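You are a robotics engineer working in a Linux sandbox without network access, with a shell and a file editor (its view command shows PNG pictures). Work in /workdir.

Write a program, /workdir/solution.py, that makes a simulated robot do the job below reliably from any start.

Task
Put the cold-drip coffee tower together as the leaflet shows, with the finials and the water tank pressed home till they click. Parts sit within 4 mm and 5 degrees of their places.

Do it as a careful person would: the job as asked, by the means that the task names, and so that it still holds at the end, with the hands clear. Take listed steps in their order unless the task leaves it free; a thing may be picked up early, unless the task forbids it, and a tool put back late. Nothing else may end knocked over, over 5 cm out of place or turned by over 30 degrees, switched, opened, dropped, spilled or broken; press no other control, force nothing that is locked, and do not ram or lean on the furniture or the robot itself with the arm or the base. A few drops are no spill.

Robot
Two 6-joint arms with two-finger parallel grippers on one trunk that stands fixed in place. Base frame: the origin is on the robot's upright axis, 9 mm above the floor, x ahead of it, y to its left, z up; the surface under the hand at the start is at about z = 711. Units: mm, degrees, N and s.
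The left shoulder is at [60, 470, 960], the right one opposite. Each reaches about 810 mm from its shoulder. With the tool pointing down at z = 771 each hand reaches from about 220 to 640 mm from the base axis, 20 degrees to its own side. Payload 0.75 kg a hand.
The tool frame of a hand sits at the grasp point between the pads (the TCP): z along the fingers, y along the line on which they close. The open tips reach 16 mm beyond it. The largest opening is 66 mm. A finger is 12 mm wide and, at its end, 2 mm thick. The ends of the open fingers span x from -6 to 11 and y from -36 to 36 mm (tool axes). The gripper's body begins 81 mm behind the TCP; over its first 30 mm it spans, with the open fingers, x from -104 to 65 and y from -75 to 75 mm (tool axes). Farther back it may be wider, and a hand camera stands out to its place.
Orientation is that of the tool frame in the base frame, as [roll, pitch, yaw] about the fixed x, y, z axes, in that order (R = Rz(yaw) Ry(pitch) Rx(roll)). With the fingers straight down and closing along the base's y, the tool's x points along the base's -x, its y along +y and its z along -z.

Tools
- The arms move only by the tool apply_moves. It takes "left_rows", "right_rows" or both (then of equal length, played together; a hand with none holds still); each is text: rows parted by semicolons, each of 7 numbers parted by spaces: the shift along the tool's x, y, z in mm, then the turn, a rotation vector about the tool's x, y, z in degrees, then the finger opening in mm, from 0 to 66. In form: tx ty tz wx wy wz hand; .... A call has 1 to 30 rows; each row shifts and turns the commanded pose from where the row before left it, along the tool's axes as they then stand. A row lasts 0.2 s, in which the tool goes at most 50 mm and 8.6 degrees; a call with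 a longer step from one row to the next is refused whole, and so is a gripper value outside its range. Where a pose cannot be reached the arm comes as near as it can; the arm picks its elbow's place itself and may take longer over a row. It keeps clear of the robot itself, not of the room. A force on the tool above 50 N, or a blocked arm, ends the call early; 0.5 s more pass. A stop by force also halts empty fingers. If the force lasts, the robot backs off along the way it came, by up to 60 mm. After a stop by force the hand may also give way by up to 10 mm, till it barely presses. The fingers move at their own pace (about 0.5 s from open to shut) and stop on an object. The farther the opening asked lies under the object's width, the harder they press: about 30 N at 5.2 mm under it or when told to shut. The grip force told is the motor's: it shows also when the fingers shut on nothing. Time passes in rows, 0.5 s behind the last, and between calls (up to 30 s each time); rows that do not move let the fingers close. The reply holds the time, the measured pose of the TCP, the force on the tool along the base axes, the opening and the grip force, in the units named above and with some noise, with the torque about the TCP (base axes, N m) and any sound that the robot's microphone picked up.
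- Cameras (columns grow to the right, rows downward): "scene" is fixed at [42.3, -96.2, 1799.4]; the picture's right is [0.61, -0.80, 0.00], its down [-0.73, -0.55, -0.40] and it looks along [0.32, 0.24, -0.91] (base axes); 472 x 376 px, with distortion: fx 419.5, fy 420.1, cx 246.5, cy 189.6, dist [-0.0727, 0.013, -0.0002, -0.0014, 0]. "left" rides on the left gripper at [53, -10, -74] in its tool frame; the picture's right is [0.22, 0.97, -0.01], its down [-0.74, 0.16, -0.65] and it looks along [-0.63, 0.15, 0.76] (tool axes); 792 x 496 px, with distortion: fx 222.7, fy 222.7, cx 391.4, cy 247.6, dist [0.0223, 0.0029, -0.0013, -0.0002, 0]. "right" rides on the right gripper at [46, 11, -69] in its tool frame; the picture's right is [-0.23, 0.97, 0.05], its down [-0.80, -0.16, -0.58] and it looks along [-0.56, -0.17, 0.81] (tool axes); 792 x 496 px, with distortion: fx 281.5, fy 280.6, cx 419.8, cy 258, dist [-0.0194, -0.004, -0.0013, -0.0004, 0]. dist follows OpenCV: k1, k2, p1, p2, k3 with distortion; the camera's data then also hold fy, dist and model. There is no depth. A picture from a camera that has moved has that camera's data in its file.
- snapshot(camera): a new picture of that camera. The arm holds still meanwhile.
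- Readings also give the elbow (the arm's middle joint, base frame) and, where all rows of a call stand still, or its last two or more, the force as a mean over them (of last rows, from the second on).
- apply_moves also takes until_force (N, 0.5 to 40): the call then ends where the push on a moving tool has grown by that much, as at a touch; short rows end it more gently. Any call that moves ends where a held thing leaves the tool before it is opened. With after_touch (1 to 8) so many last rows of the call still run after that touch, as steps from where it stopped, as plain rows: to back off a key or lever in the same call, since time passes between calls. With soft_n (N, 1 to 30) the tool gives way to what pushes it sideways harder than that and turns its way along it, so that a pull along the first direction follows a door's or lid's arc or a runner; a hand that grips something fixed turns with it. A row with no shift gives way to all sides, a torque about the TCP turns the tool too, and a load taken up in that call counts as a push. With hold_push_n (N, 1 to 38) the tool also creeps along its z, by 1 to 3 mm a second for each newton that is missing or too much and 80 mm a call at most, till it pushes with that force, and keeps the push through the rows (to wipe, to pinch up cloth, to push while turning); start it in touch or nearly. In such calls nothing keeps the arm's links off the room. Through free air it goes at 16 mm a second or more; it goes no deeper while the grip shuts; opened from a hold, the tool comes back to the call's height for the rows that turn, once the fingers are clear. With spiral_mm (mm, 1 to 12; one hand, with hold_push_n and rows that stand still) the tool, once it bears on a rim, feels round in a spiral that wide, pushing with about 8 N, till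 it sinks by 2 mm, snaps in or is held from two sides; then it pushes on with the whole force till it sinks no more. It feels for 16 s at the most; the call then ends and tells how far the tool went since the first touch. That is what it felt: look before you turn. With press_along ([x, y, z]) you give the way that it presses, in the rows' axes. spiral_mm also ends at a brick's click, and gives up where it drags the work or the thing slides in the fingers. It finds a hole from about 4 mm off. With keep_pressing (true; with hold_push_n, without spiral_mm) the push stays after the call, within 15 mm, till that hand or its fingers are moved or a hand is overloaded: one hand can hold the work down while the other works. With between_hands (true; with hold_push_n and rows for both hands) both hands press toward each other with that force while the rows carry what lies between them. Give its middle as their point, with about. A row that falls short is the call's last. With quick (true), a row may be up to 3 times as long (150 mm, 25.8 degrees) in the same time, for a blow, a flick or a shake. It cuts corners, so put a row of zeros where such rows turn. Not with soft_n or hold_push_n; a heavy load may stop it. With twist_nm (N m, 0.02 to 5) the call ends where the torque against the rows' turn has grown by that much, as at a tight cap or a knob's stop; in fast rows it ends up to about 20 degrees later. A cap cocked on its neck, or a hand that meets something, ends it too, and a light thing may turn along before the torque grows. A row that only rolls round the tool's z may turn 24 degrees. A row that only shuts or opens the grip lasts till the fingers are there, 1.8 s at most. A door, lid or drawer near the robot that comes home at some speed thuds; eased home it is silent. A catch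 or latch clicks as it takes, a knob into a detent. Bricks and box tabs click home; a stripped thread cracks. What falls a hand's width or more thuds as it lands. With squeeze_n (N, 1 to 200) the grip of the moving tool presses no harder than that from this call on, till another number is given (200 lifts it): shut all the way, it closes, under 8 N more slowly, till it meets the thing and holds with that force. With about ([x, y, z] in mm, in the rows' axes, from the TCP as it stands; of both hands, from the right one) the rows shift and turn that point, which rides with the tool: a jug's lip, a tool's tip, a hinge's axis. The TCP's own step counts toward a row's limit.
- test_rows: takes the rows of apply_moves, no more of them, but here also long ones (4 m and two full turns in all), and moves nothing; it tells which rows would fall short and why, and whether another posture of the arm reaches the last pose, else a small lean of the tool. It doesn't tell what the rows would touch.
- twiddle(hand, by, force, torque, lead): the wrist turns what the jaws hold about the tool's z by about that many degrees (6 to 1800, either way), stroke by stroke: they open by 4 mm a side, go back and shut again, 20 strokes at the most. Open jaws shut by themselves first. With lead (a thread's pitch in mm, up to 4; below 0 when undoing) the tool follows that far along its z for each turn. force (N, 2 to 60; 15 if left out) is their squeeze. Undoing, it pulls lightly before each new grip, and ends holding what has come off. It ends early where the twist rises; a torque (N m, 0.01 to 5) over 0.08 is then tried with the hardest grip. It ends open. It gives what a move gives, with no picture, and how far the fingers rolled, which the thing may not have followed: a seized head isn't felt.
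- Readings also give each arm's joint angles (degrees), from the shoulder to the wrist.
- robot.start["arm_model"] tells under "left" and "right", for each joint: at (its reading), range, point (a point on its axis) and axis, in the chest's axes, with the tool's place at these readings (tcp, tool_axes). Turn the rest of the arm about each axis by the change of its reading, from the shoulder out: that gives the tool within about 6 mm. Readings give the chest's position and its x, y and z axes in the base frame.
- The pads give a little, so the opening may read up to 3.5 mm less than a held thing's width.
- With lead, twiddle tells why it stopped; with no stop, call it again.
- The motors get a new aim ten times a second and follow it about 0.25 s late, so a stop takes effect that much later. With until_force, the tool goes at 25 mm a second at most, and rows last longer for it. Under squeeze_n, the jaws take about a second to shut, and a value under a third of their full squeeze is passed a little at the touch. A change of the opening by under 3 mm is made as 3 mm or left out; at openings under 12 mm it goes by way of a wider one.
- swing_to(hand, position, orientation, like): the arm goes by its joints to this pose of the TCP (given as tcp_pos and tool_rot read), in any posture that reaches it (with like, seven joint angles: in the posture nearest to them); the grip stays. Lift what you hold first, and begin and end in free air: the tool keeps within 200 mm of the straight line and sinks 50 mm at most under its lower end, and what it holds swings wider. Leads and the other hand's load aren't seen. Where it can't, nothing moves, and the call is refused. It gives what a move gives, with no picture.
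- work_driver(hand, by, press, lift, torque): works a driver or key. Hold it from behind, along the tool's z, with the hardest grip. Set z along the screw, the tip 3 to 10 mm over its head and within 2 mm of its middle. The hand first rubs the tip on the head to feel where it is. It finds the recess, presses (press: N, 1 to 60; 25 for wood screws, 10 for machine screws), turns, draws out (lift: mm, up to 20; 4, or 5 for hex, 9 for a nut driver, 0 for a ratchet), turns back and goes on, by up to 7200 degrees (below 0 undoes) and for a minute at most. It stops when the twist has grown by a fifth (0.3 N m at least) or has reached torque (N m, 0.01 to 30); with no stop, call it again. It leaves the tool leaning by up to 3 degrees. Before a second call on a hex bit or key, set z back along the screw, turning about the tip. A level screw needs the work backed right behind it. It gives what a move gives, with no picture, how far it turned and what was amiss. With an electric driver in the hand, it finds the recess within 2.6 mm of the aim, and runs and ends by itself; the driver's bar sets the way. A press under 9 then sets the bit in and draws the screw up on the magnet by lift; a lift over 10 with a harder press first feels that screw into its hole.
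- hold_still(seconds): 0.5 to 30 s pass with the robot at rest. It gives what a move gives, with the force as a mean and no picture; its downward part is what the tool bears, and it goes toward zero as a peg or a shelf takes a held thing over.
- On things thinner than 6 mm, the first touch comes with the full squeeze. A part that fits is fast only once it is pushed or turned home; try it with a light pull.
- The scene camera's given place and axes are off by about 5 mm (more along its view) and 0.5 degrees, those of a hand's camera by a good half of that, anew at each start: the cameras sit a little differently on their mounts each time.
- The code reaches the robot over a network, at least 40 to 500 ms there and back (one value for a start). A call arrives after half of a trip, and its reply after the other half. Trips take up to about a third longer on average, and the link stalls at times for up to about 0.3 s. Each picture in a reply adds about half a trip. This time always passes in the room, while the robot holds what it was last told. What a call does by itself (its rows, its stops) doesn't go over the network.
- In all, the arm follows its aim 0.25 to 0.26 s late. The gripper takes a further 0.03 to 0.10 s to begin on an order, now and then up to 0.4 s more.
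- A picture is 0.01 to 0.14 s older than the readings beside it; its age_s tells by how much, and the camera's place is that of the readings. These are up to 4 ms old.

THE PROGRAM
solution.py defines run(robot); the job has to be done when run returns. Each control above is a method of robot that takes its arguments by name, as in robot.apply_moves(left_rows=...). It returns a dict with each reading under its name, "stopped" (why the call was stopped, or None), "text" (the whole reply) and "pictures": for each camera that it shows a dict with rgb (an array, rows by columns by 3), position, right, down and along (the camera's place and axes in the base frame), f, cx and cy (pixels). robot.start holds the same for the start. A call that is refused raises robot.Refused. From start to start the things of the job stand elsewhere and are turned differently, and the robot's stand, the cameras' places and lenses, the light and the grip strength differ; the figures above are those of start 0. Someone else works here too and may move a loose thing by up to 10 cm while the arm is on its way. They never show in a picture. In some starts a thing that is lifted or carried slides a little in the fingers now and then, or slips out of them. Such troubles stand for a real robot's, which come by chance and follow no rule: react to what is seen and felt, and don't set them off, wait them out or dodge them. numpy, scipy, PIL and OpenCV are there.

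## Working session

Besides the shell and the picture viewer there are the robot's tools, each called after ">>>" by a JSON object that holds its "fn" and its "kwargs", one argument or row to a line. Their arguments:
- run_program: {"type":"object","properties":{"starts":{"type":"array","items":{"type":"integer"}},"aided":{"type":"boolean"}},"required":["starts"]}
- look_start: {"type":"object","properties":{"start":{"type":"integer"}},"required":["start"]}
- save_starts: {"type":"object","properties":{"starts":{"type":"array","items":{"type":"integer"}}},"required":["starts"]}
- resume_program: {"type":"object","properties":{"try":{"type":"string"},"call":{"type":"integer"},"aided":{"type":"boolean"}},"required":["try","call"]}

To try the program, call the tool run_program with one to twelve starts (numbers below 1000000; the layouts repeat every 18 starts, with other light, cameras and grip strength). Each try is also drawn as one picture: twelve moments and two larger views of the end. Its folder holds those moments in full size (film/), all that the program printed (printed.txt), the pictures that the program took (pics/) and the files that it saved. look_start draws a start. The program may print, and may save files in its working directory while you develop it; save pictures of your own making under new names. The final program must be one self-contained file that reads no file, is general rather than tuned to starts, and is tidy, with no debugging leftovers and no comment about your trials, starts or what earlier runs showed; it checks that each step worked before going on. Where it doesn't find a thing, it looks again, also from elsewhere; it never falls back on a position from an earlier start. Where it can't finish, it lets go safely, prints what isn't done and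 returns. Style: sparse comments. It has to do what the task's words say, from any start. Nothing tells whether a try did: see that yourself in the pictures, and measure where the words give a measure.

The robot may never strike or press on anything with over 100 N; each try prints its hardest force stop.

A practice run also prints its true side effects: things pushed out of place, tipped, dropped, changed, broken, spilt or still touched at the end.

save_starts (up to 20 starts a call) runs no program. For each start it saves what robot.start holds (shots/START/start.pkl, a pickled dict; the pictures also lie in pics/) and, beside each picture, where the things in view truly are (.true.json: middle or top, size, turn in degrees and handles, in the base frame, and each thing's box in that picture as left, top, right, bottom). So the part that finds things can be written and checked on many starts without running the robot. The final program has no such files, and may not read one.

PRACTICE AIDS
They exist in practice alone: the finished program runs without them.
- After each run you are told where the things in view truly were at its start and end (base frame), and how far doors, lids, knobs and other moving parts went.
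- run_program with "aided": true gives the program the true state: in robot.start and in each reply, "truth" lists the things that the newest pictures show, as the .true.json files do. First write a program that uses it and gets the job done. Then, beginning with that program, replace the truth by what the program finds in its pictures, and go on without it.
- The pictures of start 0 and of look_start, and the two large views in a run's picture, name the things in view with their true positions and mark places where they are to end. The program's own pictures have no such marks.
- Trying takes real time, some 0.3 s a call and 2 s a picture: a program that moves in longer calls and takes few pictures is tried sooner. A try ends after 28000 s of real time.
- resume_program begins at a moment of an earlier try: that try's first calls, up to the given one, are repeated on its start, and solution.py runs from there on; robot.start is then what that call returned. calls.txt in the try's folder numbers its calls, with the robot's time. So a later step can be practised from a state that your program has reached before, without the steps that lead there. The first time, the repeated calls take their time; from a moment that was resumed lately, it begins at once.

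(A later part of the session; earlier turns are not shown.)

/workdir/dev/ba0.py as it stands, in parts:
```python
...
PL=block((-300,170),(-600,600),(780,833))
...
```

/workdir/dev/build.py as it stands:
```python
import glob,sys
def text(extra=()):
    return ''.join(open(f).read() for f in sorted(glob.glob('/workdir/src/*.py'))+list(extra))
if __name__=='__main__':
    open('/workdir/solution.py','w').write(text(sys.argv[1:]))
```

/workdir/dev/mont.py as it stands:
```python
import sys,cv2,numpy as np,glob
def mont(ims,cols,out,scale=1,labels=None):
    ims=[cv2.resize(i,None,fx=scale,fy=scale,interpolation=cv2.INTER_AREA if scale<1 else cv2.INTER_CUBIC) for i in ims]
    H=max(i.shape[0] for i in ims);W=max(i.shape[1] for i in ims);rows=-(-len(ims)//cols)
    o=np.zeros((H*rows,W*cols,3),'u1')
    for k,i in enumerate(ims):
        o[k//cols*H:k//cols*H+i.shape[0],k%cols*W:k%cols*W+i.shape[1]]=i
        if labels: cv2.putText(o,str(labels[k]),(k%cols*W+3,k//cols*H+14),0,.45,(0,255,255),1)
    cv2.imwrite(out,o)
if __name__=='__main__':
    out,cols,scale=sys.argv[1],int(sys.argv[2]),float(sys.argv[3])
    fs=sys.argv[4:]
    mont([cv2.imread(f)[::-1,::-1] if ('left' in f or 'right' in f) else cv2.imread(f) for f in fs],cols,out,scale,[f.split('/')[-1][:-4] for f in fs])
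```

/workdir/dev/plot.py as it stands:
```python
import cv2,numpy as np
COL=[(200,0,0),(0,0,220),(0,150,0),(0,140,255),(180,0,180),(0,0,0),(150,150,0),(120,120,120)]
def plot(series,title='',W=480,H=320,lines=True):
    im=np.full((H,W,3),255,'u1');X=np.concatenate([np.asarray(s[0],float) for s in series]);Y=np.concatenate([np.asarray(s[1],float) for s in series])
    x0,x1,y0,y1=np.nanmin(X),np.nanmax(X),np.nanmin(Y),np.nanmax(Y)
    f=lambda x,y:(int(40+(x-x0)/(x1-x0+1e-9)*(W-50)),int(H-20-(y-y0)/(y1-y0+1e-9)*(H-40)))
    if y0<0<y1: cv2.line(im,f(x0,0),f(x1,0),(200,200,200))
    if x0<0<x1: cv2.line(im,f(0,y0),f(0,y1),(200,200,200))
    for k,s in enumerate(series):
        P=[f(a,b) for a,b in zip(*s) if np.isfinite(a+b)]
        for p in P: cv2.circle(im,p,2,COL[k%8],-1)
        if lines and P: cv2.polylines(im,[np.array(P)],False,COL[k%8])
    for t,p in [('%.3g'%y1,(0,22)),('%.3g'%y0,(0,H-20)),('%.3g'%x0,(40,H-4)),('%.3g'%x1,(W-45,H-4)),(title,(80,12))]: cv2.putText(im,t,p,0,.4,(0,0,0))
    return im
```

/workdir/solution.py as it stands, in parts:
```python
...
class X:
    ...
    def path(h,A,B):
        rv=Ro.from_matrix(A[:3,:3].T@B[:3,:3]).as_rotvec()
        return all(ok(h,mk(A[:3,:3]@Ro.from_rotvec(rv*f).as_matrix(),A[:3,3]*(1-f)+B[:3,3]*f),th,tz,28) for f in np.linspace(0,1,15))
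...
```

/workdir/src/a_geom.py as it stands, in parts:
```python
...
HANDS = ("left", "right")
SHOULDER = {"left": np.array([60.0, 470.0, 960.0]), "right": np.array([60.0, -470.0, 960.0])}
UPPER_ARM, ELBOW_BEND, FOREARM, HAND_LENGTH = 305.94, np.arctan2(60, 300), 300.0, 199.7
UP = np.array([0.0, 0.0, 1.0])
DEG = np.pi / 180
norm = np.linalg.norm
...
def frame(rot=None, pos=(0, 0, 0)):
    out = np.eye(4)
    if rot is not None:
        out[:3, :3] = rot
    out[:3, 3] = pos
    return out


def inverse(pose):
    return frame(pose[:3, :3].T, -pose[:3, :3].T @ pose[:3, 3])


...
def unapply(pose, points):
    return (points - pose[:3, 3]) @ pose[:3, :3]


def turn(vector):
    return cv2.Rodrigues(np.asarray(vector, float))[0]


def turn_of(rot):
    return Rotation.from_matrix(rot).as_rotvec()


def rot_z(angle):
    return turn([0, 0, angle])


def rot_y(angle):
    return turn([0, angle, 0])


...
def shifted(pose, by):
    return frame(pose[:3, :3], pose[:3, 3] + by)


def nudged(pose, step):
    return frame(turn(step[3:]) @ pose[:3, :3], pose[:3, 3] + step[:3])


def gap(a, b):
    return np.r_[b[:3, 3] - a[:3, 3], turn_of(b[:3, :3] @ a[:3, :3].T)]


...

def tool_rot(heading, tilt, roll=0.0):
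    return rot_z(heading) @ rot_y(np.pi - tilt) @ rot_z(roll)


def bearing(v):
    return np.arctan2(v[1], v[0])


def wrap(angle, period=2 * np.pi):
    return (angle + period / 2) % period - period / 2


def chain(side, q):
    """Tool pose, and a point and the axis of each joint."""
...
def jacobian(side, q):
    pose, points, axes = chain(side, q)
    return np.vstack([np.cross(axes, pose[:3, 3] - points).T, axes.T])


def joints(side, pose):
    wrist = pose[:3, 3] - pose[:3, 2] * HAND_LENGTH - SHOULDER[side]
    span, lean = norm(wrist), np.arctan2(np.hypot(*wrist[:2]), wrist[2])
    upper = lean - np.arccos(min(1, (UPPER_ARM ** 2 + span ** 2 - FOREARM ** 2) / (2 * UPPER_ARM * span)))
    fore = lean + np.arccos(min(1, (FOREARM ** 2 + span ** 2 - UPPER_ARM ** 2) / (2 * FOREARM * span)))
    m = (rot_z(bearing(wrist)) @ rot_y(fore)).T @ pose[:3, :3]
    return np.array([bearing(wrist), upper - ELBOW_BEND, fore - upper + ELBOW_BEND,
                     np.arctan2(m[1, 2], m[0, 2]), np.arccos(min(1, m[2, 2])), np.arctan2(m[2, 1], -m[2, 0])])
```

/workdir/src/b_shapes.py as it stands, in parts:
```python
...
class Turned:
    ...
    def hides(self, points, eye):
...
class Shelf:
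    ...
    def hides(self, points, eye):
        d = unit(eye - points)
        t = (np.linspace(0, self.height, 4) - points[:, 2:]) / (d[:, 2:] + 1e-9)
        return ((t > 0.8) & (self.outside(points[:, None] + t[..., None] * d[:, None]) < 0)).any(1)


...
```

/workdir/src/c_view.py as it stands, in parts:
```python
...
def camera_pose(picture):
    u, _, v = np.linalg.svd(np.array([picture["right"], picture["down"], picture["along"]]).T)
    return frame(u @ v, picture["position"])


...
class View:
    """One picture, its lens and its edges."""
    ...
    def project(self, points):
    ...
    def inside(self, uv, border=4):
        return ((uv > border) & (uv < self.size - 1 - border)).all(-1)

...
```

```bash
cd /workdir && python3 - <<'E'
s=open('src/a_geom.py').read()
i=s.index('def joints(')
s=s[:i]+'''def joints(side, pose, near=np.zeros(6)):
    """Joint angles for a tool pose, with the wrist flipped whichever way is nearer."""
    wrist = pose[:3, 3] - pose[:3, 2] * HAND_LENGTH - SHOULDER[side]
    span, lean = norm(wrist), np.arctan2(np.hypot(*wrist[:2]), wrist[2])
    upper = lean - arccos((UPPER_ARM ** 2 + span ** 2 - FOREARM ** 2) / (2 * UPPER_ARM * span))
    fore = lean + arccos((FOREARM ** 2 + span ** 2 - UPPER_ARM ** 2) / (2 * FOREARM * span))
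    m = (rot_z(bearing(wrist)) @ rot_y(fore)).T @ pose[:3, :3]
    q = np.array([bearing(wrist), upper - ELBOW_BEND, fore - upper + ELBOW_BEND,
                  np.arctan2(m[1, 2], m[0, 2]), arccos(m[2, 2]), np.arctan2(m[2, 1], -m[2, 0])])
    flipped = np.r_[q[:3], wrap(q[3] + np.pi), -q[4], wrap(q[5] + np.pi)]
    return min(q, flipped, key=lambda option: np.abs(option - near) @ [0, 0, 0, 3, 2, 1])
'''
s=s.replace('''def rot_z(angle):
    return turn([0, 0, angle])


def rot_y(angle):
    return turn([0, angle, 0])
''','''def rot_x(angle):
    return turn([angle, 0, 0])


def rot_y(angle):
    return turn([0, angle, 0])


def rot_z(angle):
    return turn([0, 0, angle])


def arccos(value):
    return np.arccos(max(-1.0, min(1.0, value)))
''')
s=s.replace('''def tool_rot(''','''def between(a, b, share):
    return nudged(a, gap(a, b) * share)


def tool_rot(''')
open('src/a_geom.py','w').write(s)
E
cat > src/d_arm.py <<'E'


# ---------------------------------------------------------------- arms

class Arm:
    """Drives one soft arm in joint angles, leading each joint by the lag that its friction causes."""

    def __init__(self, robot, side):
        self.robot, self.side = robot, side
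        self.signs = np.array([-1, 1, 1, -1, 1, -1]) if side == "left" else np.ones(6)
        self.heard = ""
        self.read(robot.start)
        self.aim = self.q.copy()
        self.opening = min(self.width, WIDEST)
        self.mount = inverse(self.pose) @ camera_pose(robot.start["pictures"][side])
        self.learnt = np.zeros((2, 6))

    def read(self, reply):
        side = self.side
        self.pose = frame(Rotation.from_euler("xyz", reply[side + "_tool_rot"], degrees=True).as_matrix(),
                          reply[side + "_tcp_pos"])
        self.q = np.delete(reply[side + "_joint angles"], 2) * self.signs * DEG
        self.q = self.joints_at(self.pose)
        self.width = reply[side + "_grip_width"]
        self.force = np.array(reply[side + "_force"])
        self.stopped = reply.get("stopped")
        self.heard += reply.get("text", "").lower()

    def joints_at(self, pose):
        """The joint readings are coarse; the pose refines them."""
        weight = np.array([1, 1, 1, 60, 60, 60])
        j = jacobian(self.side, self.q) * weight[:, None]
        miss = gap(chain(self.side, self.q)[0], pose) * weight
        return self.q + np.linalg.solve(j.T @ j + 100 * np.eye(6), j.T @ miss)

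    def lags(self, q):
        """How far each joint rests from its aim after turning down (row 0) and up (row 1)."""
        pose, points, _ = chain(self.side, q)
        out = (np.array([points[2], points[3], pose[:3, 3]]) - points[0]) @ rot_z(q[0])[:, 0]
        load = out @ [0.0079, 0.0086, 0.0028]
        return DEG * np.array([[0.13, 0.8 + 0.25 * load, 0.7, 0.1, 0.3, 0.1],
                               [-0.13, -0.2 + 0.06 * load, -0.05, -0.1, 0.0, -0.1]]) + self.learnt

    def lead(self, lag, here, there, still):
        down, up = self.lags(there)
        step = there - here
        return np.where(step > still, up, np.where(step < -still, down, lag))

    def swing(self, q):
        aim = q - self.lead(self.lags(q).mean(0), self.q, q, 0.3 * DEG)
        pose = chain(self.side, aim)[0]
        self.read(self.robot.swing_to(
            hand=self.side, position=pose[:3, 3].tolist(),
            orientation=Rotation.from_matrix(pose[:3, :3]).as_euler("xyz", degrees=True).tolist(),
            like=np.insert(aim * self.signs / DEG, 2, 0).tolist()))
        self.aim = aim

    def play(self, aims, **options):
        for first in range(0, len(aims), 30):
            rows = []
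            for aim in aims[first:first + 30]:
                step = inverse(chain(self.side, self.aim)[0]) @ chain(self.side, aim)[0]
                rows.append(" ".join("%.4f" % v for v in (*step[:3, 3], *turn_of(step[:3, :3]) / DEG, self.opening)))
                self.aim = aim
            self.read(self.robot.apply_moves(**{self.side + "_rows": ";".join(rows)}, **options))
            if self.stopped:
                self.aim = self.q - self.lags(self.q).mean(0)
                return

    def follow(self, path, learn=True):
        """Goes through joint angles, one row each."""
        here, lag, aims = self.q, self.q - self.aim, []
        for i, q in enumerate(path):
            ahead = path[min(i + 1, len(path) - 1)]
            lag = self.lead(lag, here, ahead, STILL)
            here = np.where(np.abs(q - here) > STILL, q, here)
            aims.append(here - lag)
        before = self.q
        last = path[-1] - (path[-3] if len(path) > 2 else before)
        self.play(aims + aims[-1:])
        if learn and not self.stopped:
            for j in np.flatnonzero((np.abs(last) > STILL) & (np.abs(self.q - path[-1]) < DEG)):
                self.learnt[int(last[j] > 0), j] += 0.5 * (self.q - path[-1])[j]
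            self.learnt = self.learnt.clip(-0.7 * DEG, 0.7 * DEG)

    def grip(self, opening, **options):
        self.opening = float(np.clip(opening, 0, WIDEST))
        self.play([self.aim] * 2, **options)

    def rest(self, seconds=0.5):
        self.read(self.robot.hold_still(seconds=seconds))
E
sed -i 's/^DEG = np.pi \/ 180/DEG = np.pi \/ 180\nWIDEST = 66.0\nSTILL = np.radians([0.025, 0.05, 0.05, 0.15, 0.1, 0.2])/' src/a_geom.py
cat > dev/rec.py <<'E'


import pickle, time
class Rec:
    """dev only: records calls and replies"""
    def __init__(s, robot):
        s.r=robot;s.start=robot.start;s.Refused=robot.Refused;s.f=open('rec.pkl','wb');s.n=0;s.keep('start',{},robot.start)
    def keep(s,name,k,r):
        r=dict(r);r['pictures']={c:{**p,'rgb':cv2.imencode('.png',np.asarray(p['rgb']),[cv2.IMWRITE_PNG_COMPRESSION,1])[1]} for c,p in r.get('pictures',{}).items()}
        pickle.dump((name,k,r),s.f);s.f.flush();s.last=r
    def __getattr__(s,name):
        def f(**k):
            r=getattr(s.r,name)(**k);s.n+=1;s.keep(name,k,r);return r
        return f
E
cat > dev/e1.py <<'E'

SURVEY = [(-15, 270, 0, 0, 0), (-15, 450, 15, 30, 0), (-5, 600, 25, -15, 0), (25, 640, 25, 15, 0), (20, 450, 10, -60, 0),
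          (25, 280, 0, 0, 0), (55, 380, 5, 60, 0), (50, 520, 15, 0, 0), (42, 720, 30, -20, 0), (62, 640, 25, -70, 0),
          (55, 600, 35, 20, 25), (55, 600, 35, -20, -25)]
def survey_pose(side,b,rho,tilt,roll,d,z=955):
    sg=-1 if side=='left' else 1
    R=tool_rot(sg*(b+d)*DEG,tilt*DEG,sg*roll*DEG);at=SHOULDER[side]+rot_z(sg*b*DEG)[:,0]*rho;at[2]=720
    ray=R@[-.24,0,1];eye=R@[50,0,-72];return frame(R,at-ray*(z+eye[2]-720)/-ray[2]-eye)
HOME=np.radians([0,-35,115,0,85,0])
def run(robot):
    robot=Rec(robot);arms={h:Arm(robot,h) for h in HANDS};t=time.time()
    for a in arms.values(): a.swing(HOME)
    robot.snapshot(camera='scene')
    for h,a in arms.items():
        for v in SURVEY:
            a.swing(joints(h,survey_pose(h,*v)));a.rest();robot.snapshot(camera=h)
        a.swing(HOME)
    rng=np.random.default_rng(0);a=arms['right'];h='right';log=[];t1=time.time()
    def glide(T,step,tag):
        A=a.pose;g=gap(A,T);n=int(np.ceil(norm(g[:3])/step*1.4+.01));sh=np.sin(np.arange(1,n+1)/n*np.pi/2)**1.3
        a.follow([joints(h,between(A,T,f),a.q) for f in sh]);log.append((tag,gap(T,a.pose),a.q-joints(h,T,a.q),a.learnt.copy()))
    for T in [frame(tool_rot(1,.5),[400,20,1000]),frame(tool_rot(.5,.1),[430,-250,990])]:
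        a.swing(joints(h,T))
        for k in range(3):
            glide(shifted(T,[0,0,-30]),8,'down')
            U=shifted(T,np.r_[rng.normal(size=2)*2,-32])
            for i in range(4): glide(U,2,'fix%d'%i)
            for i in range(3): glide(shifted(U,[0,0,-3*i-3]),1.5,'ins')
            glide(shifted(U,[0,0,-3]),2,'up');glide(T,8,'up2')
    pickle.dump(log,open('servo.pkl','wb'));print(round(t1-t),round(time.time()-t1))
E
cat >> dev/lib.py <<'E'
def loadrec(d,pics=True):
    out=[]
    with open(d+'/rec.pkl','rb') as f:
        while 1:
            try: n,k,r=pickle.load(f)
            except Exception: return out
            if pics:
                for p in r['pictures'].values(): p['rgb']=cv2.imdecode(p['rgb'],1)
            out.append((n,k,r))
E
cd dev && cat > t.py <<'E'
from ba0 import *
exec(open('e1.py').read())
for s in range(18):
    if s==12: continue
    r=pickle.load(open(f'../shots/{s}/start.pkl','rb'));print(s,r['left_tcp_pos'],r['right_tcp_pos'],[round(r['pictures'][h]['f']) for h in HANDS])
r=pickle.load(open(f'../shots/0/start.pkl','rb'))
class R: start=r
X,Y=np.meshgrid(np.arange(800,160,-8.),np.arange(800,-700,-8.),indexing='ij');P=np.dstack([X,Y,0*X+725]).reshape(-1,3);ims=[]
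for f in (355,230):
  cnt=0
  for h in HANDS:
    a=Arm(R,h);v=View(h,r['pictures'][h]);v.focal[:]=f
    for sv in SURVEY:
        T=survey_pose(h,*sv);v.pose=T@a.mount;ok=v.inside(v.project(P),10)&~PL.hides(P,v.pose[:3,3],0)
        for sg in(1,-1):
            g=lambda p:unapply(T,p)*[1,sg,1]-[0,33,0]
            for C in FINGER: ok&=~C.hides(g(P),g(v.pose[:3,3]),3)
        cnt=cnt+ok
        if h=='right' and f==355: print(T[:3,3].round(),(joints(h,T)/DEG).round())
  ims.append(cv2.applyColorMap((cnt.reshape(X.shape).clip(0,8)*31).astype('u1'),cv2.COLORMAP_JET))
print(chain('right',HOME)[0])
mont(ims,2,'../v/a.png',3)
E
python3 t.py
```

```text
0 [387.0, 460.4, 1043.4] [288.3, 16.3, 927.8] [223, 282]
1 [366.0, 202.7, 972.7] [393.0, -141.6, 959.5] [269, 224]
2 [280.4, 75.8, 1068.4] [310.2, -171.1, 1067.3] [212, 226]
3 [419.0, 273.9, 958.9] [338.5, -104.2, 1025.0] [263, 228]
4 [412.8, 323.7, 968.1] [351.4, -44.6, 1029.1] [266, 303]
5 [343.7, 368.3, 1011.3] [353.3, 14.3, 953.8] [255, 246]
6 [401.2, 287.8, 1013.4] [351.2, -39.6, 987.5] [216, 283]
7 [282.7, 67.8, 1049.5] [320.4, -151.7, 1052.8] [206, 263]
8 [341.9, 92.7, 1030.3] [395.6, -205.6, 964.3] [243, 226]
9 [393.3, 298.8, 965.4] [352.6, -30.4, 987.5] [281, 353]
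10 [373.0, 188.5, 1011.7] [271.8, -101.8, 1064.7] [241, 203]
11 [362.1, 347.1, 972.4] [289.0, 13.0, 937.9] [248, 327]
13 [379.8, 174.1, 967.5] [280.9, -72.1, 1029.5] [230, 228]
14 [436.8, 307.9, 1017.5] [498.4, -469.1, 908.1] [235, 227]
15 [387.1, 156.9, 976.1] [383.1, -166.7, 979.4] [223, 256]
16 [420.1, 317.8, 1062.7] [287.8, -33.0, 1052.7] [330, 238]
17 [437.1, 244.0, 984.7] [273.9, -96.3, 1055.5] [241, 269]
[ 298. -534.  955.] [-15. -18. 129.   0.  69.  -0.]
[ 414. -551.  955.] [-12.  -5. 118.  -1.  52.  33.]
[ 513. -518.  955.] [ -6.   7. 106.   1.  42. -17.]
[ 505. -253.  955.] [26. 14. 96. -1. 45. 17.]
[ 439. -355.  955.] [ 17.   4. 106.   1.  60. -64.]
[ 292. -362.  955.] [ 25. -16. 127.  -0.  68.   0.]
[ 242. -173.  955.] [ 59.  -2. 113.  -0.  64.  64.]
[ 336. -142.  955.] [ 50.   7. 103.  -0.  55.  -0.]
[ 473. -116.  955.] [ 40.  20.  88.   1.  42. -22.]
[329. -25. 955.] [ 58.  18.  90.   2.  47. -75.]
[ 353. -186.  955.] [ 32.  -0. 119.  38.  43. -52.]
[226. -98. 955.] [ 78.  -0. 119. -38.  43.  52.]
[[  -0.97    0.      0.26  284.21]
 [   0.      1.      0.   -470.  ]
 [  -0.26    0.     -0.97 1099.36]
 [   0.      0.      0.      1.  ]]
```

View /workdir/v/a.png

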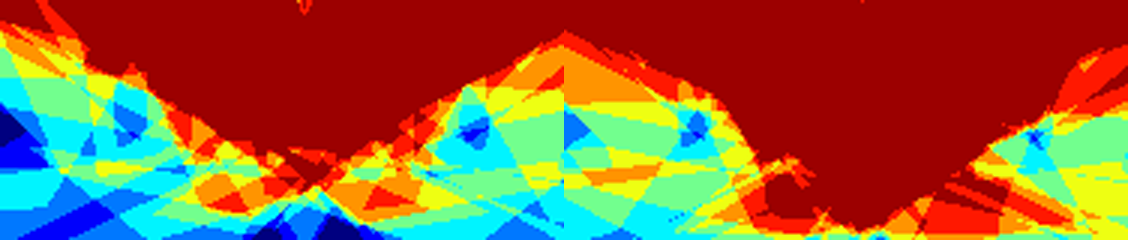

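```bash
cd /workdir/dev && export OMP_NUM_THREADS=1 OPENBLAS_NUM_THREADS=1 && cat > t.py <<'E'
from ba0 import *
def survey_pose(side,b,rho,tilt,roll,d,z=955):
    sg=-1 if side=='left' else 1
    at=SHOULDER[side]+rot_z(sg*b*DEG)[:,0]*rho;at[2]=z
    return frame(tool_rot(sg*(b+d)*DEG,tilt*DEG,sg*roll*DEG),at)
r=pickle.load(open(f'../shots/0/start.pkl','rb'))
class R: start=r
X,Y=np.meshgrid(np.arange(700,190,-15.),np.arange(690,-691,-15.),indexing='ij');P=np.dstack([X,Y,0*X+735]).reshape(-1,3);ims=[]
A={h:Arm(R,h) for h in HANDS};C=[];W=[]
for sv in itertools.product(range(-20,70,10),range(220,560,60),(-15,0,15),(-80,-40,0,40,80),(0,)):
    T=survey_pose('right',*sv);q=joints('right',T)/DEG
    if q[2]<45 or q[4]>115 or T[0,3]<190: continue
    w=np.zeros((2,len(P)))
    for h in HANDS:
        v=View(h,r['pictures'][h]);T=survey_pose(h,*sv);v.pose=T@A[h].mount;ok=~PL.hides(P,v.pose[:3,3],0)
        for sg in(1,-1):
            g=lambda p:unapply(T,p)*[1,sg,1]-[0,33,0]
            for F in FINGER: ok&=~F.hides(g(P),g(v.pose[:3,3]),6)
        d=norm(P-v.pose[:3,3],axis=1)
        for i,f in enumerate((340,230)):
            v.focal[:]=f;w[i]+=(ok&v.inside(v.project(P),20))*(300/d)**2
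    C.append(sv);W.append(w)
W=np.array(W);sel=[]
for it in range(40):
    if len(sel)==11: sel.pop(0)
    c=W[sel].sum(0);sc=np.exp(-(c+W)/1.).mean((1,2));sc[sel]=9;sel.append(sc.argmin())
print(sorted(C[i] for i in sel))
mont([cv2.applyColorMap((c.reshape(X.shape).clip(0,6)*42).astype('u1'),cv2.COLORMAP_JET) for c in W[sel].sum(0)],2,'../v/a.png',5);print(np.percentile(W[sel].sum(0),[0,5,50],axis=1))
E
python3 t.py
```

```text
[(-20, 220, -15, -80, 0), (-20, 220, -15, -40, 0), (-20, 340, -15, -80, 0), (-20, 460, -15, -80, 0), (-10, 460, -15, -80, 0), (0, 280, -15, 0, 0), (0, 460, -15, -80, 0), (40, 220, 15, -40, 0), (50, 280, 15, -40, 0), (50, 460, 15, -40, 0), (60, 400, -15, 40, 0)]
[[0.26 1.48]
 [1.68 2.54]
 [3.35 3.98]]
```

```bash
cd /workdir && python3 - <<'E'
s=open('dev/e1.py').read()
i=s.index('HOME=')
s='''
SURVEY = [(0, 280, -15, 0, 0), (-20, 220, -15, -50, 0), (-20, 340, -15, -80, 0), (-20, 460, -15, -80, 0), (0, 460, -15, -80, 0),
          (15, 470, 0, 0, 0), (50, 460, 15, -40, 0), (40, 220, 15, -40, 0), (50, 280, 15, -40, 0), (60, 400, -15, 40, 0),
          (62, 400, 35, 20, -25), (44, 410, 35, 60, 25)]
def survey_pose(side,b,rho,tilt,roll,d,z=955):
    sg=-1 if side=='left' else 1
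    at=SHOULDER[side]+rot_z(sg*b*DEG)[:,0]*rho;at[2]=z
    return frame(tool_rot(sg*(b+d)*DEG,tilt*DEG,sg*roll*DEG),at)
'''+s[i:]
open('dev/e1.py','w').write(s)
E
python3 dev/build.py dev/rec.py dev/e1.py
```

```text
(no output)
```

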